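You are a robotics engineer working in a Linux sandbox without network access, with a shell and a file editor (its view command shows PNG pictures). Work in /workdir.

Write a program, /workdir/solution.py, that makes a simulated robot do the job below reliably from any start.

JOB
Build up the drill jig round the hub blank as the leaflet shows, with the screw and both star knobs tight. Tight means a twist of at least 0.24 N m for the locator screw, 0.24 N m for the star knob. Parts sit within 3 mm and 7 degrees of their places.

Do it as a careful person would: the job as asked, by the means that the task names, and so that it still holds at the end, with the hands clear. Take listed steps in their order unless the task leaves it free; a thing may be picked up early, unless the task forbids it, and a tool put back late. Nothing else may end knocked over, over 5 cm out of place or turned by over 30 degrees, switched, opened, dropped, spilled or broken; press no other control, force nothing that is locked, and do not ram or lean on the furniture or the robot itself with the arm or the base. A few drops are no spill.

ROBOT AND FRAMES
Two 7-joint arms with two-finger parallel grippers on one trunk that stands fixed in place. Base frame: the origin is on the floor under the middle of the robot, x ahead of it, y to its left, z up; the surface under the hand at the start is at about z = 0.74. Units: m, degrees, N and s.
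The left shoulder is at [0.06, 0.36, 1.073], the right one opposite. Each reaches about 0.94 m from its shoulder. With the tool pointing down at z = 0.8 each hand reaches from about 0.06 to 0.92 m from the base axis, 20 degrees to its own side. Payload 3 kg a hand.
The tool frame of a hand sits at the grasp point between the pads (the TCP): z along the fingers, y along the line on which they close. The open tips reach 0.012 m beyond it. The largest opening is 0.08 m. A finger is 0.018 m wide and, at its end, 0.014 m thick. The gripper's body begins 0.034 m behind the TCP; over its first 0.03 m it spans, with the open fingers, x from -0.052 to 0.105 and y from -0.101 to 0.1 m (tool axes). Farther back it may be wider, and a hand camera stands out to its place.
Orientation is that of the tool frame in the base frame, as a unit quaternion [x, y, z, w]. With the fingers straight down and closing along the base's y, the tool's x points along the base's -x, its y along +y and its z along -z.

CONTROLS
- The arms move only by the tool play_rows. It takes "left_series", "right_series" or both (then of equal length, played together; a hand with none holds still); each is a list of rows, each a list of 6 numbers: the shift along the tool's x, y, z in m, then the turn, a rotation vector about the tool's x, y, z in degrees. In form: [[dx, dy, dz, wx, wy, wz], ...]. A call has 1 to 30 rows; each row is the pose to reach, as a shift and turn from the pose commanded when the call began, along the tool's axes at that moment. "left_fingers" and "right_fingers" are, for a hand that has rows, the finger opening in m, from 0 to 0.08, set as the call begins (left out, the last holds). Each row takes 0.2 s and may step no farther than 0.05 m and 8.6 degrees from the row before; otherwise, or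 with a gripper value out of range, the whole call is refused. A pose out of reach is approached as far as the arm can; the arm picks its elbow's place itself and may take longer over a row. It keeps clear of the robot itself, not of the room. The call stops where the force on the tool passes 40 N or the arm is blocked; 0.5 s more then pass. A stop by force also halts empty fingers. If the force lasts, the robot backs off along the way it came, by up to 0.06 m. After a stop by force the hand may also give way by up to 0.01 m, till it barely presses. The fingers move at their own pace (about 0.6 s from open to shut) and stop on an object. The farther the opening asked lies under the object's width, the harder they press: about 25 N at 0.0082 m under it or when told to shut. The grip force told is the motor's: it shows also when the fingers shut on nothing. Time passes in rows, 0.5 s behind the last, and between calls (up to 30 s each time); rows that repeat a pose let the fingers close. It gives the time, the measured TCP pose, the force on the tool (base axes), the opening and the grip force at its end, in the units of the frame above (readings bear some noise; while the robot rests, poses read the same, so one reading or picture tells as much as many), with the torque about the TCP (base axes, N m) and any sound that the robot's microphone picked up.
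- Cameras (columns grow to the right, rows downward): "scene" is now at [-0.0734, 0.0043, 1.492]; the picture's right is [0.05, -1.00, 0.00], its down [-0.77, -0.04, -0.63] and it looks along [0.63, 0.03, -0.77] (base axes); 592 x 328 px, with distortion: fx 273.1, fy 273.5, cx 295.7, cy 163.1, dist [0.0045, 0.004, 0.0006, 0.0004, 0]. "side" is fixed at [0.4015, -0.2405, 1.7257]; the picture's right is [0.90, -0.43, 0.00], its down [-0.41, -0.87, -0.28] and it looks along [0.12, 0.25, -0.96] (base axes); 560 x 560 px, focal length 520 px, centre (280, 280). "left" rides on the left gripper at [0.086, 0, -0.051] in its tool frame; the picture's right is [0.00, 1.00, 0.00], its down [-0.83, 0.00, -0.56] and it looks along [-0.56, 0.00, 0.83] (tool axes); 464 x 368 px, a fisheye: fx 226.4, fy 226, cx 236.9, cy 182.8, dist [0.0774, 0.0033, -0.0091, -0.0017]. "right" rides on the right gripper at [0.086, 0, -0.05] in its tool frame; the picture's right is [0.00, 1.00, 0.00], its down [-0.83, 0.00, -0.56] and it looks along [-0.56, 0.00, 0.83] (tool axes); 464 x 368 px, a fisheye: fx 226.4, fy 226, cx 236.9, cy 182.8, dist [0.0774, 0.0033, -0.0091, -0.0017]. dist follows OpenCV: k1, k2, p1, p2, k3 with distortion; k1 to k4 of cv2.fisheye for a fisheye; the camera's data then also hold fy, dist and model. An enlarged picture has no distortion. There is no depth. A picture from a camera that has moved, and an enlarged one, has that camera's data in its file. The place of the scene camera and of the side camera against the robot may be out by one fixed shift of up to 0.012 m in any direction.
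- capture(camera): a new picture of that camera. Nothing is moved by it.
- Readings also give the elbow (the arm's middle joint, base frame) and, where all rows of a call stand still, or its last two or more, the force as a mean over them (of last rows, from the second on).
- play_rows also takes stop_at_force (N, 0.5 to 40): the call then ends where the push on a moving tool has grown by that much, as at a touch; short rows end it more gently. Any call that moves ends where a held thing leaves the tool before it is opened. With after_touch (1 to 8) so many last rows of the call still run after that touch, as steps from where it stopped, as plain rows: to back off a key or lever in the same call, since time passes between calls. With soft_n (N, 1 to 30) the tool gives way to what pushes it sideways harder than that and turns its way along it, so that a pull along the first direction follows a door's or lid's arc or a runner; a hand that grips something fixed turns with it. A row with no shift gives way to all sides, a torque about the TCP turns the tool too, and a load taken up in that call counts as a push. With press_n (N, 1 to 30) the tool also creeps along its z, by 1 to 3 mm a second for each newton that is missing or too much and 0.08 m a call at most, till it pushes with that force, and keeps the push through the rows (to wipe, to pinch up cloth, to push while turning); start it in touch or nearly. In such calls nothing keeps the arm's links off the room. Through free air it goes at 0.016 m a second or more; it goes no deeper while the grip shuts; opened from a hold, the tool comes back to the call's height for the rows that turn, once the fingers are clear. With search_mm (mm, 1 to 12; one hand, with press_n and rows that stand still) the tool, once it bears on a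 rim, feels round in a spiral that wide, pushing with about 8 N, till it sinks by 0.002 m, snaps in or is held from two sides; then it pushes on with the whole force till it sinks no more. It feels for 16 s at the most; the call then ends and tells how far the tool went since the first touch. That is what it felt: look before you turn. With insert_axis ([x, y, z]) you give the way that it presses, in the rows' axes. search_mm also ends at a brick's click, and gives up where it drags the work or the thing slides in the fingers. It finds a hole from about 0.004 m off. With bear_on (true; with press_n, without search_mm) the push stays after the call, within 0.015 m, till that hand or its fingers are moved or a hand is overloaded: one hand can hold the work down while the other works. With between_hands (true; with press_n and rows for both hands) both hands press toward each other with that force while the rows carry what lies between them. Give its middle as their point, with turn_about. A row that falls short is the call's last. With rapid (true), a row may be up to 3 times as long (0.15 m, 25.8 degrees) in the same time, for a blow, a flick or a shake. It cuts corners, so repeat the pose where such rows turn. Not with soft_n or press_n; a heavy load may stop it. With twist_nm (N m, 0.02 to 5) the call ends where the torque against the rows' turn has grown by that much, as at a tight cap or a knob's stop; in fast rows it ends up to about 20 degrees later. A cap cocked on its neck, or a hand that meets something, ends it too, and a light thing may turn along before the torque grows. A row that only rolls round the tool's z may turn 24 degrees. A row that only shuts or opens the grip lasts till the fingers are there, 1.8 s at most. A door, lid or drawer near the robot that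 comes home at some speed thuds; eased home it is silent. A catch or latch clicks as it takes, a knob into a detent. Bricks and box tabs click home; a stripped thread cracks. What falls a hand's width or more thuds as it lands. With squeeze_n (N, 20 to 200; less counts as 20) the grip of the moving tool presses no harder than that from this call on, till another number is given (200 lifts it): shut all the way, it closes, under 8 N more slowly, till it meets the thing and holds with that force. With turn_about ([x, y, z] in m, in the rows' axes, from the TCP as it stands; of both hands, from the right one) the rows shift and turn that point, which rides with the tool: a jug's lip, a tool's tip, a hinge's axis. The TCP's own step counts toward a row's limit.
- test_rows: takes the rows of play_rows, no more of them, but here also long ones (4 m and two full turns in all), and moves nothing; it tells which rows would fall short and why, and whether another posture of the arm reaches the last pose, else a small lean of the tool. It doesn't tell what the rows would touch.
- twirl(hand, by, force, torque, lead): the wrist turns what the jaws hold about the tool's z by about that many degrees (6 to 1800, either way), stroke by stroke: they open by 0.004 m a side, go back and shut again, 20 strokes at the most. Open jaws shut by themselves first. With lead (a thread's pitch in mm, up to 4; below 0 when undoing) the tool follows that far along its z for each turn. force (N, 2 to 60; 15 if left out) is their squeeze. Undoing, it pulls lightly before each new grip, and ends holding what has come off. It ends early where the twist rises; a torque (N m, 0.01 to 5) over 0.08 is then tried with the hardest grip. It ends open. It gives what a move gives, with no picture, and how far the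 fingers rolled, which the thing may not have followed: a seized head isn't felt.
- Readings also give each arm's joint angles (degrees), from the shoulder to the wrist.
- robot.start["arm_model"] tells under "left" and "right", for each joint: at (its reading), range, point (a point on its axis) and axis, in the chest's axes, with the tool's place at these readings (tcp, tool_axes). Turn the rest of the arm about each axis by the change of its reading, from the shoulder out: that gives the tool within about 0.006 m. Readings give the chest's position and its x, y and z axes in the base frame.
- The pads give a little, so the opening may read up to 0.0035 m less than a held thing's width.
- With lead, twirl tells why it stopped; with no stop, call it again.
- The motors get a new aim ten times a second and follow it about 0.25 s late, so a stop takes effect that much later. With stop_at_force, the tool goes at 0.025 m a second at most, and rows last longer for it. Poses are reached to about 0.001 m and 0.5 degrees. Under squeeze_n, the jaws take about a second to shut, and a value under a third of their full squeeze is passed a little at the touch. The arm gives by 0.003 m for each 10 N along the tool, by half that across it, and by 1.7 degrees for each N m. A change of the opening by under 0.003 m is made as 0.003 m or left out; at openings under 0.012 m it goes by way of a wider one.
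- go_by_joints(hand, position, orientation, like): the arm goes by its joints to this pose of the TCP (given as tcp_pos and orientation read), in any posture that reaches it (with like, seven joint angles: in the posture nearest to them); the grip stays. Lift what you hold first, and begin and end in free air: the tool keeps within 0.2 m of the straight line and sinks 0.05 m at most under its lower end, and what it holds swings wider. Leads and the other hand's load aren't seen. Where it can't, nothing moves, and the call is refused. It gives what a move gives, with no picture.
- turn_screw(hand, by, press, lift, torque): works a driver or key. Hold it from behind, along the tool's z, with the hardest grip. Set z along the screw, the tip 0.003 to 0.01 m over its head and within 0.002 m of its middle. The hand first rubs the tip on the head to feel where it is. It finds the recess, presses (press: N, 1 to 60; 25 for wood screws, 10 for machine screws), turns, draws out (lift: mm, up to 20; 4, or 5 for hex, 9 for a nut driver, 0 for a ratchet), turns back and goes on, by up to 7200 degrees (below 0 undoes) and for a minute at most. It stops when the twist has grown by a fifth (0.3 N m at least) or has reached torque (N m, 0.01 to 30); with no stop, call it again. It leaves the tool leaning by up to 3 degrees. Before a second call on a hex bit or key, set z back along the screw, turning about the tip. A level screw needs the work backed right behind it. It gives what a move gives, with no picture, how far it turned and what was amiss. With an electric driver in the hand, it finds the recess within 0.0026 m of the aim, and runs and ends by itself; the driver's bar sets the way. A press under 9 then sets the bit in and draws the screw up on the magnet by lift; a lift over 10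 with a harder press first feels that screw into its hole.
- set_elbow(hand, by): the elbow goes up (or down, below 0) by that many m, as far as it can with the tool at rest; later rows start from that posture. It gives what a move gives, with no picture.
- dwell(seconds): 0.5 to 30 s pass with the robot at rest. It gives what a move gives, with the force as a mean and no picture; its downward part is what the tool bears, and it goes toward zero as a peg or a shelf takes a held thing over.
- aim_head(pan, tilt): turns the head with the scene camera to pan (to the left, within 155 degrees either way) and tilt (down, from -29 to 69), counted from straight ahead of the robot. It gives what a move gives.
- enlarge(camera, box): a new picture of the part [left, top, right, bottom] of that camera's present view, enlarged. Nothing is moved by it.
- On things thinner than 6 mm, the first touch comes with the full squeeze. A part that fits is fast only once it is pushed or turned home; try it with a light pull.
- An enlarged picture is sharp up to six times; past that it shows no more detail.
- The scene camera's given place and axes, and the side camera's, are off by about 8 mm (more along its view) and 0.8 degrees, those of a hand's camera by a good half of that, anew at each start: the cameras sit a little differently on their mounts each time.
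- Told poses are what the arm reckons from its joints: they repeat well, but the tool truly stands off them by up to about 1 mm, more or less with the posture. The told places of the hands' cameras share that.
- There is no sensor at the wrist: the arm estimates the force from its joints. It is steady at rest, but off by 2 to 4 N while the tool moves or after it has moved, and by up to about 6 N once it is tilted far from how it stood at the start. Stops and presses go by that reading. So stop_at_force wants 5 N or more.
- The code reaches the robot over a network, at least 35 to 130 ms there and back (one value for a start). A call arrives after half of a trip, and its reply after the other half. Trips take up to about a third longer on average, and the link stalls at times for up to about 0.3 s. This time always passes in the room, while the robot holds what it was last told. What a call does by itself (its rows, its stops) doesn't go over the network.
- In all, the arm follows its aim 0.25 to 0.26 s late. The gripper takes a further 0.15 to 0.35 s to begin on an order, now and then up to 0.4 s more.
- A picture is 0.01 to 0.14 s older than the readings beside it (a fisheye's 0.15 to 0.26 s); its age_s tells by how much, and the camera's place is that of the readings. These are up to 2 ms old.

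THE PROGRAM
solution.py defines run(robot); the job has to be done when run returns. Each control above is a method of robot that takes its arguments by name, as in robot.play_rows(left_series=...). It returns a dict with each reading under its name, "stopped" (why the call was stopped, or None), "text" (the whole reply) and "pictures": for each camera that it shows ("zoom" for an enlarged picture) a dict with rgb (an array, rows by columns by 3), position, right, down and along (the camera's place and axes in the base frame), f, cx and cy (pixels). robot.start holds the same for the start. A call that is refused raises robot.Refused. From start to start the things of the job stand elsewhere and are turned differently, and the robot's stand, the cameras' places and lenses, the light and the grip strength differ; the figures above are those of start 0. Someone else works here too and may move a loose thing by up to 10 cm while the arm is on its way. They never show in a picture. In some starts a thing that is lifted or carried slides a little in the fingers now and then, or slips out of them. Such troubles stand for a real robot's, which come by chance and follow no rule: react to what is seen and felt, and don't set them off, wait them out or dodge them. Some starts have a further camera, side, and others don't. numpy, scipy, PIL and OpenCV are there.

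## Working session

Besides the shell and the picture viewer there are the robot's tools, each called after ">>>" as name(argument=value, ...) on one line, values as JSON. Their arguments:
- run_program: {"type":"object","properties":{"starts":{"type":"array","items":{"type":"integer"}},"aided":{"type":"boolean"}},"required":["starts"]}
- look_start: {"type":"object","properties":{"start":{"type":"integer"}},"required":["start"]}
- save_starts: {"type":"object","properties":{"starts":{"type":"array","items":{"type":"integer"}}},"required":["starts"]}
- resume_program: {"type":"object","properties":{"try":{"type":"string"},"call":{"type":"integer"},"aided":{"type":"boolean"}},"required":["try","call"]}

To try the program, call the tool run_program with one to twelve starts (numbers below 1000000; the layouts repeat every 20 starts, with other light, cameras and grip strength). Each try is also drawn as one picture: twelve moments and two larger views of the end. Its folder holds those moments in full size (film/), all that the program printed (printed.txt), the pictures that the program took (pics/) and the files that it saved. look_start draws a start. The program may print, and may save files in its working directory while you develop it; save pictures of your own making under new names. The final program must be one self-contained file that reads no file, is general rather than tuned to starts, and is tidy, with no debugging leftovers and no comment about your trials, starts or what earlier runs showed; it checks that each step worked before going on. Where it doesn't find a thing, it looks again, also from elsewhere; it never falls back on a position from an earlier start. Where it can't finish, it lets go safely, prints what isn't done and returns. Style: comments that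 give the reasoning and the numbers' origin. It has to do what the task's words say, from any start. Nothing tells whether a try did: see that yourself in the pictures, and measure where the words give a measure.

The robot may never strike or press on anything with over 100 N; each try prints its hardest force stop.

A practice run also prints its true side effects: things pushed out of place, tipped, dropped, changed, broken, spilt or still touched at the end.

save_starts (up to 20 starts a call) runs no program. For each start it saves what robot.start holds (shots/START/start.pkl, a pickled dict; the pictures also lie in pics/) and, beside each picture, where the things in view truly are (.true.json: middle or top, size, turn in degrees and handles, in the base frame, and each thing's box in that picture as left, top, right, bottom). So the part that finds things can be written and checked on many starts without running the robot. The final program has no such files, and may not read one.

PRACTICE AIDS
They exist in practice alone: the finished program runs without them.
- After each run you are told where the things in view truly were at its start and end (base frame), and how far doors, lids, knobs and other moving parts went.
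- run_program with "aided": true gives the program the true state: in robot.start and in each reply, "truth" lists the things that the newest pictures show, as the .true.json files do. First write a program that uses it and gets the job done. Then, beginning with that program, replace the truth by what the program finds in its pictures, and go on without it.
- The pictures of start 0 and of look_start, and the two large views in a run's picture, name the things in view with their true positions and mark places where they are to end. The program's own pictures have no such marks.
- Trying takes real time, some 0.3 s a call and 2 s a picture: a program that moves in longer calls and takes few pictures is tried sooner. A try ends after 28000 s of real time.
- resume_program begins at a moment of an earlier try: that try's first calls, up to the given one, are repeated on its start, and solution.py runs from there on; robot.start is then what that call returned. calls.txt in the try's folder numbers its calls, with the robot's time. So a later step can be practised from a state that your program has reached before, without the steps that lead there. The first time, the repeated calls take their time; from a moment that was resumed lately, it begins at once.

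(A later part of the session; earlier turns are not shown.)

```bash
cd /workdir && sed -n 1,380p src/60_job.py
```

```text
# ---------------------------------------------------------------------------
# The leaflet's steps, and the ways to take hold of a part
# ---------------------------------------------------------------------------

TRAVEL = TABLE + 0.245  # at this TCP height the hand's body passes over the 0.27 high leaflet
WIDE_VIEW = [100, 0, 374, 274]  # the part of a hand camera's picture that shows the bench below it
PAD = grid([-9, 9], [0], [-7, 12]) * MM  # the corners of a finger's pad in the tool frame
DOUBTFUL, CERTAIN = 0.35, 0.55  # likenesses of a part in close views
TIGHT = 0.45  # N m: the 0.24 asked for, plus the 0.2 by which the wrist's torque reading may be off


class Step(Thing):
    """A part in its seat, which is given in the frame of the jig's base or of the key's block.

    `host` is the step whose part guides it in, `entry` how far over its seat it first meets
    that part, and `thread` how far over its seat it has to be turned from, by `lead` mm a turn.
    """

    def __init__(self, shape, place=(0, 0), height=0, host=None, entry=0, thread=0, lead=0):
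        self.shape, self.seat, self.host = shape, Pose([*place[:2], height * MM]), host
        self.entry, self.thread, self.lead = entry * MM, thread * MM, lead
        self.ground, self.frame = host.ground if host else self, None
        self.yaws = shape.seat_yaws

    @property
    def pose(self):
        return self.ground.frame @ self.seat

    @pose.setter
    def pose(self, seen):
        self.ground.frame = Pose(seen.pos, spin(seen.yaw)) @ self.seat.inverse()

    def has_caught(self, part):
        """Whether a part stands on this step's thread."""
        offset = part.pose.pos - self.pose.pos
        in_line = part.shape is self.shape and part.upright and length(offset[:2]) < 10 * MM
        return self.lead and in_line and -5 * MM < offset[2] < self.thread + 2 * MM


def leaflet_steps():
    """The steps in the leaflet's order; the heights (mm) were measured by touch."""
    base, middle = Step(BASE), (0, 0)
    locator = Step(LOCATOR, middle, 17, base, entry=3)
    plate = Step(PLATE, middle, 62, base, entry=24.4)
    return [base, locator,
            Step(SCREW, middle, 8.7, locator, entry=35.3, thread=6.3, lead=1.25),
            *(Step(BUTTON, hole, 11, base, entry=9) for hole in BASE.holes),
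            Step(HUB, middle, 29.5, base, entry=14.5),
            *(Step(SLEEVE, stud, 20, base, entry=66.4) for stud in BASE.studs),
            plate,
            *(Step(KNOB, stud, 74, plate, entry=12.4, thread=11, lead=1.5) for stud in BASE.studs),
            *(Step(LARGE_BUSH, hole, 62, plate, entry=12) for hole in PLATE.large_holes),
            *(Step(SMALL_BUSH, hole, 62, plate, entry=12) for hole in PLATE.small_holes)]


class Grip(NamedTuple):
    """A way to take a part."""
    tool: Pose  # in the part's frame
    width: float  # of the part between the pads
    opening: float  # of the fingers on their way to it
    handicap: float  # in the units of Job.cost


def grasps(shape, pitch=0):
    """The usual grips, from the part's top. Pitched, the hand stays higher by what its tips' corners dip."""
    angle = np.radians(pitch)
    place = UP * (shape.grip + (12 * np.cos(angle) + 9 * abs(np.sin(angle)) - 12) * MM)
    return [Grip(Pose(place, hand_axes(yaw) @ turn([0, pitch, 0])), shape.width, shape.opening, abs(pitch) / 10)
            for yaw in shape.grip_yaws]


def pinch(shape, tool):
    """The grip on what lies between the pads at this pose, or None if it would not be firm."""
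    local = tool.into(shape.skin)
    beyond = (abs(local[:, ::2] - PAD.mean(0)[::2]) - np.ptp(PAD, axis=0)[::2] / 2).max(1)
    near = local[beyond < 1.5 * MM, 1]  # by so much the part may lie otherwise than seen
    if not len(near):
        return None
    touches = [local[(beyond < 0) & (abs(local[:, 1] - side) < 0.5 * MM)] for side in (near.min(), near.max())]
    contact = min(np.ptp(touch, axis=0).max() if len(touch) else 0 for touch in touches)
    tool, width = tool.moved(tool.axes[:, 1] * (near.min() + near.max()) / 2), np.ptp(near)
    if contact < 2.5 * MM or width > 0.068 or clearance(tool, width, shape.skin) < 0.3 * MM:
        return None
    return Grip(tool, width, width + 10 * MM, max(8 - contact / MM, 0) / 3)


def pinches(part):
    """The grips on a fallen part's side or ends, with the closing line within 33 degrees of level."""
    shape, up = part.shape, part.pose.axes[2]
    closings = [way for way in (*(level(1, yaw) for yaw in shape.pinch_yaws(up)), UP, -UP) if abs(way @ up) < 0.55]
    for closing, pitch in itertools.product(closings, Shape.pitches):
        ahead = unit(closing * (closing @ up) - up)
        axes = np.column_stack([np.cross(closing, ahead), closing, ahead]) @ turn([0, pitch, 0])
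        # On a thin part the hand stays back, by 9 mm at most, so that its tips clear the bench.
        for spot, back in itertools.product(shape.pinch_spots, np.arange(0, 10, 3) * MM):
            tool = Pose(spot - back * axes[:, 2], axes)
            grip = not by_top(tool) and pinch(shape, tool)
            if grip:
                slant = abs(pitch) / 10 + 4 * abs(closing @ up)
                yield grip._replace(handicap=grip.handicap + slant + back / 0.004 + length(spot - shape.heart) / 0.04)


def by_top(hold):
    """Whether a part is held from its top, so that the hand can stand it upright."""
    return hold.tilt > 148


def ready(hold):
    """Whether a part is held straight from its top, as fitting it needs."""
    return hold.tilt > 174


def passable(shape, hold):
    """Whether the other hand can take a part by its top, with its tips 3 mm short of these pads."""
    top_is_free = hold.tilt < 96 and hold.axis[0] < 0.1 and abs(hold.axis[1]) < 0.1  # of the body and the camera
    return top_is_free and hold.into(PAD)[:, 2].max() < shape.grip - 15 * MM


def clearance(tool, opening, points):
    """The least gap between the points and the hand on its way along its axis to this pose."""
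    local = tool.into(points)
    local = local[(local[:, 2] < 11.5 * MM) & (length(local[:, :2]) < 0.13), None]
    low, high = hand_boxes(opening).transpose(1, 0, 2)
    gaps = np.maximum(low - local, local - high)
    gaps[..., 2] = local[..., 2] - high[:, 2]
    return gaps.max(2).min(initial=1.0)


def blind(tool, points):
    """Whether points stand between the TCP and the hand's camera, 86 mm beside and 51 mm behind it."""
    x, y, z = tool.into(points).T
    return ((abs(y) < 10 * MM) & (0 < x) & (x < 86 * MM) & (z < 5 * MM - 0.6 * x)).any()


def backed_off(tool, distance):
    """Back along the tool's axis, but straight up where it leans only to right a held part."""
    return tool.moved(distance * (UP if tool.tilt > 174 else -tool.axis))


def overhead(tool, height=TRAVEL):
    """The pose at travelling height from which the hand comes straight to this one."""
    return backed_off(tool, max(height - tool.pos[2], 0) / max(-tool.axis[2], 0.5))


# ---------------------------------------------------------------------------
# The job
# ---------------------------------------------------------------------------

class Job:
    def __init__(self, robot):
        self.robot = robot
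        self.arms = [Arm(robot, "left"), Arm(robot, "right")]
        self.steps = leaflet_steps()
        self.base, self.done = self.steps[0], self.steps[:1]  # the base is there from the start
        self.rack = Step(KEY, host=Step(BLOCK), entry=32.5)
        self.rack.yaws = (0,)  # the key goes back the way it stood
        self.bench = None
        self.loose = []  # the key and the parts that are not yet built in
        self.lost = None  # a part that has to be sought, where it was last known to be
        self.surveys = 0
        self.bumps = []  # poses of the tool at which something went wrong
        self.tasks = [("find the jig's base", self.find_jig), ("find the parts", self.find_parts),
                      ("make room round the jig", self.make_room)]
        for step in self.steps[1:]:
            self.tasks.append((f"fit the {step.shape.name}", self.fit, step))
            if step.shape is SCREW:
                self.tasks += [("tighten the locator screw", self.tighten, step), ("put the key back", self.return_key)]

    @property
    def floor(self):
        """The bench top's height as measured."""
        return self.base.pose.pos[2]

    def missing(self):
        """The shapes of the things that are neither built in nor known to lie on the bench."""
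        shapes = [KEY] + [step.shape for step in self.steps if step not in self.done]
        for part in self.loose:
            shapes.remove(part.shape)
        return shapes

    def next_step(self, shape):
        """The step that needs a thing of this shape next; the key is needed at the base."""
        return next((step for step in self.steps[len(self.done):] if step.shape is shape), self.base)

    # -- Moving about -------------------------------------------------------

    def other(self, arm):
        return self.arms[arm is self.arms[0]]

    def park(self, arm):
        if not arm.parked:
            arm.move(overhead(arm.aim), arm.parking)
            arm.lift_elbow()

    def travel(self, arm, goal, fingers=None):
        """Up, across and down to the goal, with the other arm out of the way."""
        self.park(self.other(arm))
        arm.move(overhead(arm.aim), overhead(goal), goal, rest=1, fingers=fingers)
        arm.lift_elbow()

    def passing_height(self, arm, tool):
        """The least height at which the hand and its load pass everything at this place by 12 mm."""
        load = Thing(arm.held.shape, tool @ arm.held.pose)
        skin, points = load.skin(), self.obstacles(self.done + self.loose, tool.pos)
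        span = length((skin - load.middle)[:, :2]).max() + 16 * MM
        below = points[length((points - load.middle)[:, :2]) < span, 2].max(initial=TABLE + 5 * MM)
        tool = tool.raised(max(below - skin[:, 2].min(), TABLE - lowest(tool, arm.opening)) + 12 * MM)
        while tool.pos[2] < TRAVEL and clearance(tool, arm.opening, points) < 12 * MM:
            tool = tool.raised(8 * MM)
        return tool.pos[2]

    def carry(self, arm, goal):
        """Travels slowly and as low as things allow: what slips out from high up may bounce off the bench."""
        self.park(self.other(arm))
        start = arm.aim.at_height(max(arm.aim.pos[2], self.passing_height(arm, arm.aim)))
        tools = [start, *arm.path(start, goal, 20 * MM)]
        heights = np.array([self.passing_height(arm, tool) for tool in tools])
        heights[-1] = max(heights[-1], goal.pos[2])
        rows = np.arange(len(tools))
        heights = (heights - 25 * MM * abs(rows[:, None] - rows)).max(1)  # it climbs 25 mm a row at most
        tools = [tool.at_height(height) for tool, height in zip(tools, heights)]
        arm.move(tools[0], tools[1:], goal, stride=20 * MM, rest=1)
        arm.lift_elbow()

    def obstacles(self, things, place):
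        points = np.vstack([self.bench.tops, *(thing.skin() for thing in things)])
        return points[length((points - place)[:, :2]) < 0.22]

    def cost(self, arm, tool, opening, points):
        """How awkward a pose is; one unit counts like a millimetre less room for the hand."""
        wrist = abs(arm.coordinates(tool)[6] - arm.middle_yaw(tool.pos))
        spare = min(arm.spare_reach(tool), arm.spare_reach(overhead(tool)))
        if wrist > 150 or spare < 10 * MM or tool.tilt < 130 or lowest(tool, opening) < self.floor + MM:
            return np.inf
        tight = max(10 - clearance(tool, opening, points) / MM, 0)
        if tight > 10 and clearance(backed_off(tool, 70 * MM), opening, points) < 0:
            return np.inf  # up to there the hand moves fast, and not by feel
        bumps = sum(tool.matches(bump, 30 * MM, 35) for bump in self.bumps)
        reach = max(3 - spare / 0.03, 0) + max(arm.cramped(tool.pos), arm.cramped(overhead(tool).pos)) / 0.015
        return tight + max(tight - 6, 0) + wrist / 60 + reach + 15 * bumps

    # -- Looking round ------------------------------------------------------

    def find_jig(self):
        """Finds the base by its green recess, then calibrates both hand cameras on it."""
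        arm = self.arms[0]
        for lookout in ((0.55, 0.03), (0.55, -0.12), (0.55, 0.2), (0.68, 0.03), (0.45, 0.03)):
            self.travel(arm, Pose([*lookout, 1.05], DOWN))
            views = [arm.enlarge(WIDE_VIEW)]
            fits = [locate(views, BASE, Pose([*place[:2], TABLE]), 9 * MM, deviations(5 * MM, 8 * MM, 0.3, 4),
                           steps(90, 4) + half_turn)
                    for place in blobs(views, "green", TABLE + 18 * MM, 10 * MM, 35 * MM) for half_turn in (0, 180)]
            pose, fit = max(fits, key=lambda option: option[1], default=(None, 0))
            if fit > 0.45:
                self.base.pose = pose
                if all(self.calibrate(each) for each in self.arms[::-1]):
                    return
        raise Trouble("the jig's base was not found")

    def calibrate(self, arm):
        """Views the base from six sides, which tells how the camera really sits on the hand."""
        base, views, fits = self.base.pose, [], []
        for yaw, back, height, lean in ((20, 0.04, 0.15, 0), (-60, 0.04, 0.15, 0), (-150, 0.04, 0.15, 0),
                                        (-90, 0, 0.17, -20), (-90, 0.02, 0.17, 22), (-30, 0, 0.22, 0)):
            axes = hand_axes(arm.sign * yaw)
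            goal = arm.within_reach(Pose(base.pos + UP * height - back * axes[:, 0], axes @ turn([0, lean, 0])))
            if views:
                arm.move(goal, rest=1)
            else:
                self.travel(arm, goal)
            views.append(arm.look(base.pos + UP * 0.03, 0.22))
            fits.append(locate(views[-1:], BASE, base, 20 * MM, deviations(10 * MM, 8 * MM, 0.5, 3))[0])
        mount, base, error = fit_mount(views, fits, base)
        if error < 0.7 * MM:
            arm.mount, self.base.pose = mount, base
        return error < 0.7 * MM

    def survey(self):
        """Pictures the whole bench, each time from other places."""
        middle = self.base.pose.pos + level(0.03, 137 * self.surveys) * (self.surveys > 0)
        self.surveys += 1
        views = []
        for arm in sorted(self.arms, key=lambda arm: abs(arm.aim.pos[1])):
            near, far = (0.02, 0.21) if arm.sign > 0 else (-0.14, -0.33)
            for ahead, left in ((0.05, near), (0.05, far), (-0.09, far), (-0.09, near), (-0.23, near), (-0.23, far)):
                self.travel(arm, arm.within_reach(overhead(Pose(middle + [ahead, left, 0], DOWN))), fingers=0.08)
                views.append(arm.enlarge(WIDE_VIEW))
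                views[-1].blockers = self.done[1:]
        return views

    def find_parts(self):
        views, base = self.survey(), self.base.pose.pos
        self.loose = identify(views, self.missing(), self.done, lambda place: in_stretch(place, base))
        self.bench = Bench(views, base, self.done + self.loose)

    def examine(self, guess):
        """Views a guessed part from four sides; gives (likeness, Thing) for what is really there."""
        shape, heart = guess.shape, guess.pose.out(guess.shape.heart)
        arm, views = min(self.arms, key=lambda arm: length(arm.shoulder - heart)), []
        for yaw in (50, 0, -55, -110):
            axes = hand_axes(arm.sign * yaw)
            self.travel(arm, arm.within_reach(overhead(Pose(heart + 0.06 * axes[:, 0], axes))), fingers=0.08)
            views.append(arm.look(heart, 2 * length(shape.skin - shape.heart).max() + 40 * MM))
            views[-1].blockers = self.done + self.loose
        return close_fit(views, guess, self.floor)

    def seek(self, views, lost):
        """Examines the places where the survey suggests a lost part; gives it, or None."""
        shape, known = lost.shape, self.done + self.loose
        seat = self.next_step(shape)
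        in_seat = [Thing(*seat)] if seat.shape is shape and seat.gap_to(lost.middle) < 40 * MM else []
        fallen = guesses(views, shape, likely_places(views, shape, self.bench, known), lost.middle)
        best, found = DOUBTFUL, None
        for guess in itertools.islice(itertools.chain(identify(views, [shape], known, self.bench.bears),
                                                      in_seat, fallen), 7):
            fit, part = self.examine(guess)
            if fit > best:
                best, found = fit, part
            if fit > CERTAIN:
                break
        return found

    def find_lost(self):
        """Surveys the bench anew, for the lost part and for whatever else is no longer where it was."""
        views, shape = self.survey(), self.lost.shape
        self.loose = [part for part in self.loose if still_there(views, part)]
        while shape in self.missing() and (part := self.seek(views, self.lost)):
            self.loose.append(part)
        others = [other for other in self.missing() if other is not shape]
        self.loose += identify(views, others, self.done + self.loose, self.bench.bears)
        if not any(part.shape is shape for part in self.loose):
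            raise Trouble(f"the {shape.name} is not found")
        self.lost = None

    def see_host(self, views, host, reach):
        """Brings the jig's or the block's pose up to date from the part that the next one goes into."""
        # Tightening can turn the base on the bench; the round locator shows nothing of that.
        yaws = (0,) if host.shape is LOCATOR else steps(1.5 * reach / MM, 1.5)
        pose, fit = locate(views, host.shape, host.pose, reach, deviations(3 * MM, 2 * MM, 0.2, 1), yaws)
        if fit > 0.45:
            host.pose = pose
        return fit > 0.45

    def find_again(self, arm, ground):
        """Seeks the base or the block from higher up, as far round as someone may have pushed it."""
        arm.move(overhead(arm.aim), rest=1)
        pose, fit = locate([arm.look(ground.middle, 0.4)], ground.shape, ground.pose, 0.11,
                           deviations(5 * MM, MM, 0.01, 5), steps(45, 5))
        if fit > 0.35:
            ground.pose = pose

    # -- Picking up and setting down ----------------------------------------

    def can_fit(self, arm, shape):
        """Whether the arm reaches the place where the next thing of this shape is needed."""
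        return arm.spare_reach(overhead(Pose(self.next_step(shape).pose.pos, DOWN))) > 15 * MM

    def best_grip(self, part, built):
        """The least awkward way to take a part, as (cost, arm, grip)."""
        shape, options = part.shape, []
        grips = [grip for pitch in shape.pitches for grip in grasps(shape, pitch)]
        if not part.upright and shape.most_tilt >= 90:  # the hub and the plate cannot be handed over
            grips += pinches(part)
        for arm in self.arms:
            in_reach = self.can_fit(arm, shape)
            for grip in grips:
                # Unless it can be fitted or handed over like this, it has to be set down and taken again.
                hold = grip.tool.inverse()
                detour = 0 if ready(hold) and in_reach or passable(shape, hold) else 4 if by_top(hold) else 10
                options.append((grip.handicap + detour, arm, grip))
        points = self.obstacles([thing for thing in built + self.loose if thing is not part], part.pose.pos)
        best = np.inf, None, None
        for handicap, arm, grip in sorted(options, key=lambda option: option[0]):
            if handicap < best[0]:
                tool = part.pose @ grip.tool
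                cost = handicap + self.cost(arm, tool, grip.opening, points)
                if cost < best[0]:
                    best = min(best, (cost + 2 * blind(tool, points), arm, grip), key=lambda option: option[0])
        return best
```

```bash
cd /workdir && sed -n 380,700p src/60_job.py
```

```text
    def close_in(self, arm, part, grip, in_air=False):
        """From 70 mm away, brings the fingers round the part by sight, and shuts them."""
        shape, views = part.shape, []
        rise, tilt = (0.1 * MM, 0.01) if part.upright else (2 * MM, 1)
        span = max(2 * shape.radius, shape.height * (not part.upright))
        for gap, reach in ((70 * MM, 9 * MM), (25 * MM, 3 * MM), (0, 2 * MM)):
            goal = backed_off(part.pose @ grip.tool, gap)
            if views and arm.go(goal, stride=5 * MM, rest=1, stop_at_force=10) and arm.gap_to(goal) > 2 * MM:
                raise Trouble(f"the hand met something on its way to the {shape.name}")
            view = arm.look(part.middle, span + 26 * MM + 2 * reach)
            yaws = steps(12, 4) if part.upright and not views and len(shape.search_yaws) > 1 else (0,)
            pose, fit = locate([view], shape, part.pose, reach, deviations(5 * MM, rise, tilt, 5), yaws,
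                               part.pose.axes if in_air else np.eye(3))
            if fit > 0.25:
                views.append(view)
                part.pose = refine(views, shape, pose, deviations(3 * MM, 3 * MM, tilt, 3)) if len(views) > 1 else pose
            elif gap:  # in the last look a neighbour may hide it
                raise Trouble(f"the {shape.name} is not where it was")
        if arm.gap_to(part.pose @ grip.tool) > 0.7 * MM:
            arm.go(part.pose @ grip.tool, stride=MM, rest=1, stop_at_force=10)
        arm.seize(part, grip)

    def take(self, parts):
        """Shuts the fingers on the easiest of the parts, or on one that has fallen on the jig; gives the arm."""
        def on_jig(part):
            return part.middle[2] > self.floor + BASE.height and self.base.gap_to(part.middle) < 10 * MM

        options = [(*self.best_grip(part, self.done), part) for part in parts]
        cost, arm, grip, part = min(options, key=lambda option: option[0] - 50 * on_jig(option[3]))
        self.loose.remove(part)
        self.lost = part
        if cost == np.inf:
            raise Trouble(f"the hands cannot get at the {part.shape.name}")
        self.bumps.append(part.pose @ grip.tool)  # like its being lost, this holds until it is in the hand
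        self.travel(arm, backed_off(part.pose @ grip.tool, 70 * MM), fingers=grip.opening)
        self.close_in(arm, part, grip)
        self.bumps.pop()
        self.lost = None
        if part.shape is KEY and self.rack.ground.frame is None:
            self.rack.pose = part.pose
        return arm

    def pick(self, parts):
        arm = self.take(parts)
        arm.move(arm.aim.raised(self.rack.entry + 5 * MM if arm.held.shape is KEY else 12 * MM), stride=6 * MM)
        return arm

    def release(self, arm):
        arm.let_go()
        arm.move(backed_off(arm.aim, 45 * MM), rest=1)

    def best_pose(self, arm, poses, handicaps=0):
        """Of poses for the held thing at one place, the index of the one that is least awkward for the hand."""
        points = self.obstacles(self.done + self.loose, poses[0].pos)
        costs = [self.cost(arm, arm.tool_for(pose), arm.ajar, points) for pose in poses]
        if min(costs) == np.inf:
            raise Trouble(f"the {arm.side} arm cannot bring the {arm.held.shape.name} to its place")
        return int(np.argmin(np.add(costs, handicaps)))

    def set_down(self, arm):
        """Sets the held part down on a free spot: upright if the grip allows, else as it hangs in the hand."""
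        def wanted(places):
            near = (length((places - arm.shoulder)[..., :2]) < 0.72) & (arm.cramped(places) == 0)
            return near & (places[..., 0] < self.base.pose.pos[0] + 0.03)

        shape, hold = arm.held
        spot = min(self.bench.free_spots(self.done + self.loose, wanted),
                   key=lambda spot: self.best_grip(Thing(shape, Pose(spot)), self.steps)[0])
        axes = np.eye(3) if by_top(hold) else DOWN @ hold.axes
        pose = Pose(spot - axes @ UP * shape.height / 2, axes)
        bottom = min(pose.out(shape.skin)[:, 2].min(), lowest(arm.tool_for(pose), arm.ajar) - 2 * MM)
        poses = [pose.raised(self.floor - bottom).spun(yaw, UP * shape.height / 2) for yaw in range(0, 360, 30)]
        retaking = 0 if by_top(hold) else [min(self.best_grip(Thing(shape, pose), self.done)[0], 50) for pose in poses]
        part = Thing(shape, poses[self.best_pose(arm, poses, retaking)])
        self.carry(arm, arm.tool_for(part.pose).raised(25 * MM))
        arm.see_held()
        goal = arm.tool_for(part.pose)
        arm.move(goal.raised(6 * MM), stride=8 * MM, stop_at_force=20)
        arm.go(goal.raised(-8 * MM), stride=1.5 * MM, stop_at_force=7)
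        arm.check_hold()
        if arm.pose.pos[2] > goal.pos[2] + 5 * MM:
            self.bench.rule_out(spot)
            raise Trouble(f"there is no room to set the {shape.name} down")
        self.lost = part
        self.release(arm)
        if not part.upright:  # it may have tipped or rolled
            fit, part = self.examine(part)
            if fit < DOUBTFUL:
                raise Trouble(f"the {shape.name} has not stayed where it was put")
        self.loose.append(part)
        self.lost = None

    def hand_over(self, giver):
        """Rights a fallen part: both hands lean towards each other, and the free one takes it by its top."""
        (shape, hold), taker = giver.held, self.other(giver)
        lean = turn([0, (hold.tilt - 180) / 2, 0])
        self.carry(giver, Pose([0.45, 0, TRAVEL], hand_axes(-90 * giver.sign) @ lean))
        giver.check_hold()
        part = Thing(shape, giver.pose @ hold)
        grip = min(grasps(shape), key=lambda grip: abs(taker.coordinates(part.pose @ grip.tool)[6] + 80 * taker.sign))
        taker.move(*(backed_off(part.pose @ grip.tool, gap) for gap in (0.2, 70 * MM)), rest=1, fingers=grip.opening)
        giver.trusted = False  # if this fails, the part is laid down and taken anew
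        self.close_in(taker, part, grip, in_air=True)
        self.release(giver)

    def put_away(self, arm):
        if arm.held.shape is KEY and by_top(arm.held.pose):
            self.insert(arm, self.rack)
            self.loose.append(Thing(KEY, self.rack.pose))
            self.release(arm)
        else:
            self.set_down(arm)

    def fetch(self, shape):
        """Ends with a thing of this shape held straight from its top; gives the arm."""
        for _ in range(8):
            arm = next((arm for arm in self.arms if arm.held), None)
            parts = [part for part in self.loose if part.shape is shape]
            if arm is None and not parts:
                self.lost = Thing(shape, self.base.pose)
                raise Trouble(f"no {shape.name} has been seen")
            if arm is None:
                self.pick(parts)
            elif arm.held.shape is shape and arm.trusted and ready(arm.held.pose) and self.can_fit(arm, shape):
                return arm
            elif arm.held.shape is shape and arm.trusted and passable(*arm.held):
                self.hand_over(arm)
            else:
                self.put_away(arm)
        raise Trouble(f"the {shape.name} could not be taken by its top")

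    def make_room(self):
        """Moves into the open those parts that the growing jig would shut in."""
        for arm in self.arms:
            if arm.held:
                self.set_down(arm)
        for part in [part for part in self.loose if part.shape.radius < 30 * MM]:
            last = max(k for k, step in enumerate(self.steps) if step.shape is part.shape)
            if self.best_grip(part, self.steps[:last])[0] > max(self.best_grip(part, self.done)[0] + 3, 7):
                self.set_down(self.pick([part]))

    # -- Fitting the parts --------------------------------------------------

    def line_up(self, arm, step):
        """Brings the held thing over the step's seat by sight; gives the tool's pose for it there."""
        shape, views = arm.held.shape, []
        yaw = step.yaws[self.best_pose(arm, [step.pose.spun(yaw) for yaw in step.yaws])]
        for gap, around, reach in ((32 * MM, 150 * MM, 6 * MM), (14 * MM, 50 * MM, 2 * MM)):
            goal = arm.tool_for(step.pose.spun(yaw)).raised(step.entry + gap)
            if views:
                arm.move(goal, stride=20 * MM, rest=1)
            else:
                self.carry(arm, goal)
            arm.see_held()
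            views.append(arm.look(step.pose.out(UP * (step.entry + gap / 3)), 2 * shape.radius + around))
            views[-1].blockers = self.done + [Thing(shape, arm.pose @ arm.held.pose)]
            if not self.see_host(views, step.host, reach):
                self.bumps.append(arm.tool_for(step.pose.spun(yaw)))
                self.find_again(arm, step.ground)
                raise Trouble(f"the {step.host.shape.name} is not where it was")
        return arm.tool_for(step.pose.spun(yaw))

    def lower(self, arm, goal, entry):
        """Feels the held thing down to the goal from `entry` over it; gives how far it stays short."""
        arm.move(goal.raised(entry + 3 * MM), stride=2 * MM, rest=1)
        arm.settle(goal.raised(entry + 2 * MM))
        arm.go(goal.raised(-4 * MM), stride=1.5 * MM, stop_at_force=8)
        for _ in range(2):
            arm.check_hold()
            if arm.pose.pos[2] - goal.pos[2] < min(2 * MM, 0.3 * entry):
                break
            arm.search()
        return arm.pose.pos[2] - goal.pos[2]

    def insert(self, arm, step):
        """Sets the held thing into its seat or onto its thread; gives the tool's pose for it when home."""
        goal = self.line_up(arm, step)
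        if step.lead and not ready(arm.held.pose):
            raise Trouble(f"the {step.shape.name} has turned in the fingers")
        # After a touch the hand gives way, so a seated part reads up to 3 mm short.
        if self.lower(arm, goal.raised(step.thread), step.entry - step.thread) > 3.2 * MM:
            self.bumps.append(goal)
            arm.trusted = False
            arm.move(arm.aim.at_height(goal.pos[2] + step.entry + 10 * MM), stride=3 * MM)
            raise Trouble(f"the {step.shape.name} does not go into its place")
        return goal

    def screw_down(self, arm, step, goal):
        """Turns the part between the fingers down its thread; they end open."""
        torque = TIGHT if step.shape is KNOB else 0.12  # the screw is tightened with the key
        arm.held = None
        left = arm.pose.pos[2] - goal.pos[2] - 1.5 * MM
        for _ in range(6):
            reply = arm.work(self.robot.twirl, by=1800, force=20, torque=torque, lead=step.lead)
            if "torque asked for" in (reply["stopped"] or ""):
                return
            # The hand lags behind the thread, so it is brought down to where the part must be by now.
            left = max(left - reply["fingers rolled"] / 360 * step.lead * MM, 0)
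            arm.go(arm.aim.at_height(goal.pos[2] + left), stride=1.5 * MM, stop_at_force=8)
        raise Trouble(f"the {step.shape.name} does not get tight")

    def seated(self, arm, step, reach):
        """Whether the part is seen in its seat, with the jig within `reach` of where it was."""
        shape = step.shape
        views = [arm.look(step.middle, 2 * shape.radius + 64 * MM + 2 * reach)]
        views[0].blockers = self.done + [step]
        self.see_host(views, step.host, reach)
        poses = [step.pose.spun(yaw) for yaw in (shape.search_yaws if shape is KNOB else (0,))]
        fits = []
        # One view hardly tells a shift along its ray, so a place over the seat has to match clearly better.
        for rise, handicap in ((0, 0), (step.entry + 3 * MM, 0.08)):
            pose = search(views, shape, poses, (steps(rise / 2, 0.5 * MM) + rise / 2)[:, None] * UP, 0.7 * MM)
            pose = refine(views, shape, pose, deviations(0.5 * MM, 0.5 * MM, 0.01, 5))
            fits.append((match(views, shape, pose) - handicap, pose))
        fit, pose = max(fits, key=lambda option: option[0])
        return fit > 0.4 and length(pose.pos - step.pose.pos) < 2.5 * MM

    def fit(self, step):
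        """Puts a part in. One that trouble has left on its thread is not pulled at, but turned on."""
        caught = [part for part in self.loose if step.has_caught(part)]
        if caught:
            arm = self.take(caught)
            goal = arm.aim.raised(step.pose.pos[2] - (arm.pose @ arm.held.pose).pos[2])
        else:
            arm = self.fetch(step.shape)
            goal = self.insert(arm, step)
        self.lost = Thing(*step)  # until it is seen in its seat
        if step.lead:
            self.screw_down(arm, step, goal)
        self.release(arm)
        if not self.seated(arm, step, 3 * MM):
            self.travel(arm, Pose(arm.aim.raised(40 * MM).pos, hand_axes(arm.middle_yaw(goal.pos) + 45 * arm.sign)))
            if not self.seated(arm, step, 9 * MM):
                self.bumps.append(goal)
                raise Trouble(f"the {step.shape.name} is not seen in its seat")
        self.done.append(step)
        self.lost = None

    def tighten(self, screw):
        """Tightens the locator screw with the key."""
        head = Step(KEY, height=(screw.seat.pos[2] + SCREW.height - TIP.low) / MM, host=screw.host,
                    entry=18)  # from that much higher the black tip is seen beside the black head
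        arm = self.fetch(KEY)
        goal = self.line_up(arm, head)
        arm.move(goal.raised(7 * MM), stride=8 * MM)
        arm.settle(goal.raised(4 * MM))
        report = arm.work(self.robot.turn_screw, by=1080, press=10, lift=5, torque=TIGHT)["stopped"]
        slack = arm.aim
        # The proof is a slow further turn, which has to meet clearly more than the twist asked for.
        stopped = arm.go([slack.spun(-angle) for angle in range(1, 16)], twist_nm=0.33)
        arm.move(slack, rest=1)  # drawn out under twist, the key would drag the jig along
        arm.move(slack.raised(15 * MM), stride=3 * MM)
        if "torque grew" not in (stopped or ""):
            self.bumps.append(slack)
            raise Trouble(f"the key has not tightened the screw: {report}")

    def return_key(self):
        self.put_away(self.fetch(KEY))

    # -- Keeping going ------------------------------------------------------

    def recover(self):
        """After trouble the hands draw back and go up, with whatever they still hold."""
        for arm in self.arms:
            if arm.held and not arm.holds():
                arm.held, self.lost = None, Thing(arm.held.shape, arm.pose @ arm.held.pose)
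            if not arm.parked:
                arm.go(backed_off(arm.aim, 25 * MM), stride=5 * MM)
                if not arm.held:
                    arm.go(overhead(arm.aim))

    def attempt(self, action, *arguments):
        """Tries an action up to eight times; tells whether it worked."""
        for _ in range(8):
            try:
                if self.lost:
                    self.find_lost()
                action(*arguments)
                return True
            except (Trouble, self.robot.Refused) as trouble:
                print(f"Setback: {trouble}.")
                self.recover()
        self.lost = None
        return False

    def leave(self, arm, put):
        """Leaves the hand empty and clear of the work."""
        if arm.held:
            put(arm)
        self.park(arm)

    def build(self):
        """Works through the tasks as far as they succeed; gives the words for those left undone."""
        undone, stuck = [], False
        for words, action, *arguments in self.tasks:
            if stuck or not self.attempt(action, *arguments):
                undone.append(words)
                stuck = stuck or action not in (self.make_room, self.return_key)  # nothing builds on these
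        for arm in sorted(self.arms, key=lambda arm: arm.held is None):
            if not any(self.attempt(self.leave, arm, put) for put in (self.put_away, self.set_down)):
                undone.append(f"empty and withdraw the {arm.side} hand")
        return undone


def run(robot):
    undone = Job(robot).build()
    print("Not done: " + "; ".join(undone) + "." if undone else "The jig is built.")
```

```bash
cd /workdir && cat dev/core.py | tail -150; echo ------; cat dev/mk.sh; echo -----; cat dev/lg.sh; echo ------; cat dev/idall.py; echo -----; cat /tmp/c.py; echo ----; cat dev/x6.py; echo ---; cat dev/inject.py
```

```text
import glob,pickle,sys
sys.path.insert(0,'/workdir/dev')
for _f in sorted(glob.glob('/workdir/src/*.py')): exec(compile(open(_f).read(),_f,'exec'))
from mont import mont
np.set_printoptions(suppress=True,linewidth=200,precision=4)
def draw(view,items,scale=1):
    im=cv2.resize(view.rgb,None,fx=scale,fy=scale,interpolation=cv2.INTER_CUBIC).copy()
    for shape,pose in items:
        for u in view.outline(shape,pose)[1]:
            cv2.circle(im,tuple(np.round(((u+0.5)*scale-0.5)*16).astype(int)),16,(0,255,0) if getattr(shape,'paint','')!='steel' else (255,0,0),-1,cv2.LINE_AA,4)
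    return im
def ortho(view,c,z,half,px):
    s=np.arange(-half,half,px); X,Y=np.meshgrid(-s,-s,indexing='ij')
    P=np.stack([c[0]+X,c[1]+Y,np.full_like(X,z)],-1)
    return sample(view.rgb,view.project(P))
def pack(v,tag=''):
    return dict(tag=tag,side=v.side,pic=dict(rgb=v.rgb,position=v.told.pos,right=v.told.axes[:,0],down=v.told.axes[:,1],along=v.told.axes[:,2],f=v.focal[0],fy=v.focal[1],cx=v.centre[0],cy=v.centre[1],dist=v.bend,model='fisheye' if v.bend is not None else None),tool=(v.tool.pos,v.tool.axes),opening=v.opening,mount=((v.told.inverse()@v.pose).pos,(v.told.inverse()@v.pose).axes))
def unpack(d,mount=None):
    v=View(d['pic'],d.get('side','left'),mount or Pose(*d['mount']),Pose(*d['tool']),d['opening']); v.tag=d['tag']; return v
NOTES=[]
def note(tag,views,things,fit):
    """dev only: overlay pictures"""
    import os
    os.makedirs('ov',exist_ok=True)
    for v in views:
        n=len(NOTES); NOTES.append(pack(v,tag))
        NOTES[-1]['things']=[(t.shape.name,t.pose.pos,t.pose.axes) for t in things]
        NOTES[-1]['blockers']=[(t.shape.name,t.pose.pos,t.pose.axes) for t in v.blockers]
        pickle.dump(NOTES[-1],open(f'ov/{n:03d}.pkl','wb'))
        cv2.imwrite(f'ov/{n:03d}_{tag}.jpg',draw(v,things)[...,::-1])
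        print(f'   [{n}] {tag} fit {fit:.2f}',[(t.pose.pos.round(4).tolist(),round(t.pose.yaw,1)) for t in things])
SHAPES={s.name:s for s in list(globals().values()) if isinstance(s,Shape)}
def layout_of(robot):
    T=pickle.load(open('/workdir/alltruth.pkl','rb'))
    now=np.array([t['centre'] for t in robot.start['truth']])
    return min(T,key=lambda k:np.linalg.norm(now[:,None]-np.array([t['centre'] for t in T[k]]),axis=2).min(1).sum()),T
def load_notes(run):
    out=[]
    for f in sorted(glob.glob(f'/workdir/runs/{run}/ov/*.pkl')):
        d=pickle.load(open(f,'rb')); v=unpack(d)
        v.things=[Thing(SHAPES[n],Pose(p,a)) for n,p,a in d['things']]
        v.blockers=[Thing(SHAPES[n],Pose(p,a)) for n,p,a in d['blockers']]
        v.n=int(f[-7:-4]); out.append(v)
    return out
def bright(im,g=0.6): return (255*(im/255.)**g).astype(np.uint8)
class Timed:
    """dev only: real time per control, and the non-reading lines of replies"""
    def __init__(s,r): s.r=r; s.start=r.start; s.Refused=r.Refused; s.T={}; s.last=None; s.t=0
    def __getattr__(s,n):
        import time
        def f(**k):
            t=time.time(); rep=getattr(s.r,n)(**k); e=s.T.setdefault(n,[0,0]); e[0]+=1; e[1]+=time.time()-t
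            if n in('twirl','turn_screw','set_elbow') or k.get('search_mm') or k.get('press_n') or (rep.get('stopped') and 'as much as was asked' not in rep['stopped']) or 'sound' in rep.get('text','') or 'short' in rep.get('text','') or 'reach' in rep.get('text',''):
                import re
                print('   >>',n,rep.get('t'),rep.get('stopped'),'|',' / '.join(l for l in rep['text'].split('\n') if not re.match(r'(left_|right_|chest|t:|head pan)',l))[:700])
            s.t=rep.get('t',s.t)
            if 'truth' in rep: s.last=rep['truth']
            return rep
        return f
def load_start(s):
    f=glob.glob(f'/workdir/runs/00[89]_start{100+s}/views.pkl')[0]
    return [unpack(d) for d in pickle.load(open(f,'rb'))]
def load_cal(s):
    M=pickle.load(open('/workdir/dev/mounts.pkl','rb')); V=load_start(s)
    for v in V:
        side=v.tag.split()[0] if ' ' in v.tag else 'left'
        v.side=side; v.pose=v.told@Pose(*M[s,side][:2])
    return V,Pose(*M[s,'right'][2:])
def truth_things(s):
    T=pickle.load(open('/workdir/alltruth.pkl','rb'))
    return [Thing(SHAPES[t['name']],Pose([*t['centre'][:2],t['foot_top_z'][0]],spin(t['yaw']+(90 if t['name'] in('jig base','bush plate') else 0)))) for t in T[s%20]]
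def found_things(s):
    return [Thing(SHAPES[n],Pose(p,a)) for n,p,a in pickle.load(open('/workdir/dev/found.pkl','rb'))[s]]
class Pk(pickle.Pickler):
    def persistent_id(s,o):
        if isinstance(o,type) and globals().get(o.__name__) is o and o.__module__==Pose.__module__: return ('c',o.__name__)
        if isinstance(o,Shape): return ('s',o.name)
        if isinstance(o,Timed): return ('r',)
def load_job(path,robot):
    class U(pickle.Unpickler):
        def persistent_load(s,p): return globals()[p[1]] if p[0]=='c' else SHAPES[p[1]] if p[0]=='s' else robot
    job=U(open(path,'rb')).load()
    if job.bench and not hasattr(job.bench,'own'): job.bench.own=np.ones(job.bench.area.shape,bool)
    if robot:
        for a in job.arms: a.read(robot.start)
    return job
def true_of(robot,shape): return [{k:v for k,v in t.items() if k in('centre','yaw','tilt')} for t in robot.last or [] if t['name']==shape.name]
def brief(t): return (t.shape.name[:9],*t.middle.round(3).tolist(),round(t.pose.tilt))
def dev_run(robot,body):
    """dev only: log to a file, overlay every match outside the surveys"""
    import time,traceback,os
    global match,identify,close_fit,still_there
    out=sys.stdout; sys.stdout=open('log.txt','w',buffering=1); t0=time.time()
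    robot=Timed(robot); m0,i0,c0,s0=match,identify,close_fit,still_there
    def m(views,shape,pose,slack=0.3*MM):
        f=m0(views,shape,pose,slack)
        name=sys._getframe(2 if sys._getframe(1).f_code.co_name=='locate' else 1).f_code.co_name
        if views and name not in('likeness','sightings','still_there'): note(name,views[-1:],[Thing(shape,pose)],f)
        return f
    def i(views,missing,*a,**k):
        r=i0(views,missing,*a,**k)
        print(f'   identified {len(r)} of {len(missing)}',[brief(t) for t in r]); return r
    def c(views,guess,floor):
        t=time.time(); score,part=c0(views,guess,floor)
        print('   examined guess',brief(guess),'->',brief(part),f'{score:.2f} {time.time()-t:.0f}s; truth',true_of(robot,part.shape))
        note('examine',views,[part],score); return score,part
    def st(views,part):
        r=s0(views,part)
        if not r: print('   gone',brief(part))
        return r
    match,identify,close_fit,still_there=m,i,c,st
    def trace(cls,name,before=None,after=None):
        f0=getattr(cls,name)
        def f(*a,**k):
            if before: before(*a,**k)
            r=f0(*a,**k)
            if after: after(r,*a,**k)
            return r
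        f.__name__=name
        setattr(cls,name,f)
    r0=Arm.read
    def rd(a,rep):
        a.force=np.array(rep[a.side+'_force']); a.joints=np.array(rep[a.side+'_joint angles']).round(); return r0(a,rep)
    Arm.read=rd
    def at(job,action,*a):
        n=sum(v[0] for v in robot.T.values()); print('==',action.__name__,*[x.shape.name for x in a if hasattr(x,'shape')],'call',n,'t',robot.t,*[x.joints for x in job.arms])
        os.makedirs('state',exist_ok=True); Pk(open(f'state/{n:03d}.pkl','wb')).dump(job)
    trace(Job,'attempt',at)
    trace(Job,'survey',None,lambda r,j:(pickle.dump([pack(v,'survey') for v in r],open(f'survey{len(NOTES):03d}.pkl','wb')),Pk(open(f'survey{len(NOTES):03d}.job','wb')).dump(j),print('   surveyed',len(NOTES),'lost',j.lost and brief(j.lost),'real',round(time.time()-t0))))
    trace(Job,'close_in',lambda j,arm,part,grip,**k:print(f'   take {arm.side} {brief(part)} hand {arm.coordinates(part.pose@grip.tool)[3:].round()} tool {(grip.tool.pos/MM).round(1)} holdtilt {grip.tool.tilt:.0f} width {grip.width/MM:.1f} handicap {grip.handicap:.1f}'))
    trace(Job,'set_down',lambda j,arm:print('   set down',arm.held.shape.name),lambda r,j,arm:print('   set down at',brief(j.loose[-1])))
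    trace(Job,'hand_over',lambda j,arm:print('   hand over',arm.held.shape.name),lambda r,j,arm:print('   handed over',[a.joints for a in j.arms]))
    trace(Job,'calibrate',None,lambda r,j,arm:print('   calibrated',arm.side,r))
    trace(Job,'lower',None,lambda r,j,arm,goal,e:print('   down',(arm.pose.pos-goal.pos)/MM,arm.force))
    trace(Job,'screw_down',None,lambda r,j,arm,s,goal:print('   turned to',(arm.pose.pos-goal.pos)/MM))
    trace(Job,'seated',None,lambda r,j,arm,s,reach:print('   seated',r,((Pose(NOTES[-2]['things'][0][1]).pos-s.pose.pos)/MM).round(1)))
    trace(Arm,'search',lambda a:print('   search from',a.pose.pos))
    trace(Arm,'seize',None,lambda r,a,p,w:print('   seized',a.held.pose.pos/MM,round(a.held.pose.tilt,1),a.opening))
    trace(Arm,'see_held',None,lambda r,a:print('   held',a.held.pose.pos/MM,round(a.held.pose.tilt,1),a.opening))
    try: body(robot)
    except Exception: traceback.print_exc(file=sys.stdout)
    print('real',time.time()-t0,robot.T)
    sys.stdout=out
    print(''.join(l for l in open('log.txt') if l.startswith(('Setback','Traceback','Not done','The jig')))[:1200])
------
# snapshot the sources into one dev file, so later edits do not disturb queued runs
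cd /workdir; (cat src/*.py; grep -v "^for _f in sorted" dev/core.py; cat ${1:-dev/main.py}) > solution.py; python3 -c "exec(open('/workdir/solution.py').read())"
-----
# short log: sh dev/lg.sh run
grep -vE "see_held|see_host|calibrat|set_elbow|seated fit|   held |find_jig fit" /workdir/runs/$1/log.txt | sed 's/np.float64//g; s/examine fit.*/EX/' | grep -v " EX$" | cut -c1-${2:-230}
------
exec(open('/workdir/dev/core.py').read())
import time
from multiprocessing import Pool
cv2.setNumThreads(1)
ALL=[KEY]+[s.shape for s in leaflet_steps()[1:]]
s0=sightings
def sightings(*a):
    for sc,t in s0(*a):
        t.score=float(sc); yield sc,t
def one(s):
    V,jig=load_cal(s); V=[v for v in V if 'survey' in v.tag or 'wide' in v.tag] or V
    t=time.time()
    inside=lambda p:-0.35<(p-jig.pos)[0]<0.27 and -0.48<(p-jig.pos)[1]<0.4
    F=identify(V,ALL,[Thing(BASE,jig)],inside)
    T=truth_things(s); out=[]
    for f in F:
        d=min([length((f.middle-x.pose.pos)[:2]) for x in T if x.shape is f.shape],default=0)
        if f.score<0.52 or f.foot[2]>0.743 or f.pose.tilt>5 or d>5*MM: out.append((f.shape.name,round(f.score,2),round(f.pose.tilt),round(d/MM,1),round(f.foot[2],3)))
    return s,len(V),len(F),round(time.time()-t),out
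if __name__=='__main__':
    with Pool(2) as p:
        for r in p.imap(one,[int(a) for a in sys.argv[1:]] or range(20)): print(str(r).replace('np.float64',''),flush=True)
-----
exec(open('/workdir/dev/core.py').read())
for run in sys.argv[1:]:
    f=sorted(glob.glob(f'/workdir/runs/{run}/survey*.pkl'))[0]
    V=[unpack(d) for d in pickle.load(open(f,'rb'))]; job=load_job(f[:-3]+'job',None)
    T=truth_things(int(run[-3:]))
    for shape in (KEY,LOCATOR,SLEEVE,SCREW,HUB,KNOB):
        for sc,t in sightings(V,shape,lambda p:in_stretch(p,job.base.pose.pos)):
            d=min([length((t.middle-x.pose.pos)[:2]) for x in T if x.shape is shape],default=0)
            if d<8*MM or sc>0.4:
                vs=nearest_views(V,t.pose.out([UP*shape.height/2,UP*shape.height]))
                print(run,shape.name,t.middle.round(3),f'd {d/MM:.0f} like {sc:.2f} match {match(vs,*t,0.7*MM):.2f} paint {paint_share(vs,shape.paint,t.skin(),shape):.2f}',len(vs))
----
exec(open('/workdir/dev/inject.py').read())
def body(robot):
    job=Job(robot); arm_injector(job,robot); rng=np.random.default_rng(seed_of(robot))
    for shape in [KEY]+[s.shape for s in job.steps[1:]]:
        PLAN.setdefault(shape.name,[]).extend([round(rng.uniform(0.1,0.85),2),None] if rng.random()<(0.5 if shape in (KEY,HUB,PLATE,SCREW,LOCATOR) else 0.3) else [None])
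    print(PLAN)
    undone=job.build()
    print("Not done: " + "; ".join(undone) + "." if undone else "The jig is built.")
def run(robot): dev_run(robot,body)
---
PLAN={}   # dev only: shape name -> list of rows of the carry at which the fingers open (None: no drop)
def arm_injector(job,robot):
    c0=Job.carry
    def carry(j,arm,goal):
        todo=PLAN.get(arm.held.shape.name)
        if not todo or sys._getframe(1).f_code.co_name!='line_up': return c0(j,arm,goal)
        row=todo.pop(0)
        if row is None: return c0(j,arm,goal)
        def move(first,rows,goal,**k):
            del arm.move
            n=max(1,min(len(rows)-2,int(row*len(rows))))
            arm.move(first,rows[:n],stride=20*MM)
            name=arm.held.shape.name
            arm.go(rows[n:n+3],fingers=arm.held.shape.opening+4*MM,rest=3)
            print('   INJECTED drop of',name,'at',arm.pose.pos,'row',n,'of',len(rows))
            arm.go(arm.aim.raised(0.06)); arm.set_fingers(0)
            rep=robot.capture(camera=arm.side)
            print('   truth',[t for t in rep.get('truth',[]) if t['name']==name])
            raise Trouble('injected drop of the '+name)
        arm.move=move
        return c0(j,arm,goal)
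    Job.carry=carry
def seed_of(robot): return int(abs(robot.start['left_tcp_pos'][0]*1e4+robot.start['right_tcp_pos'][1]*1e6))%100003
```

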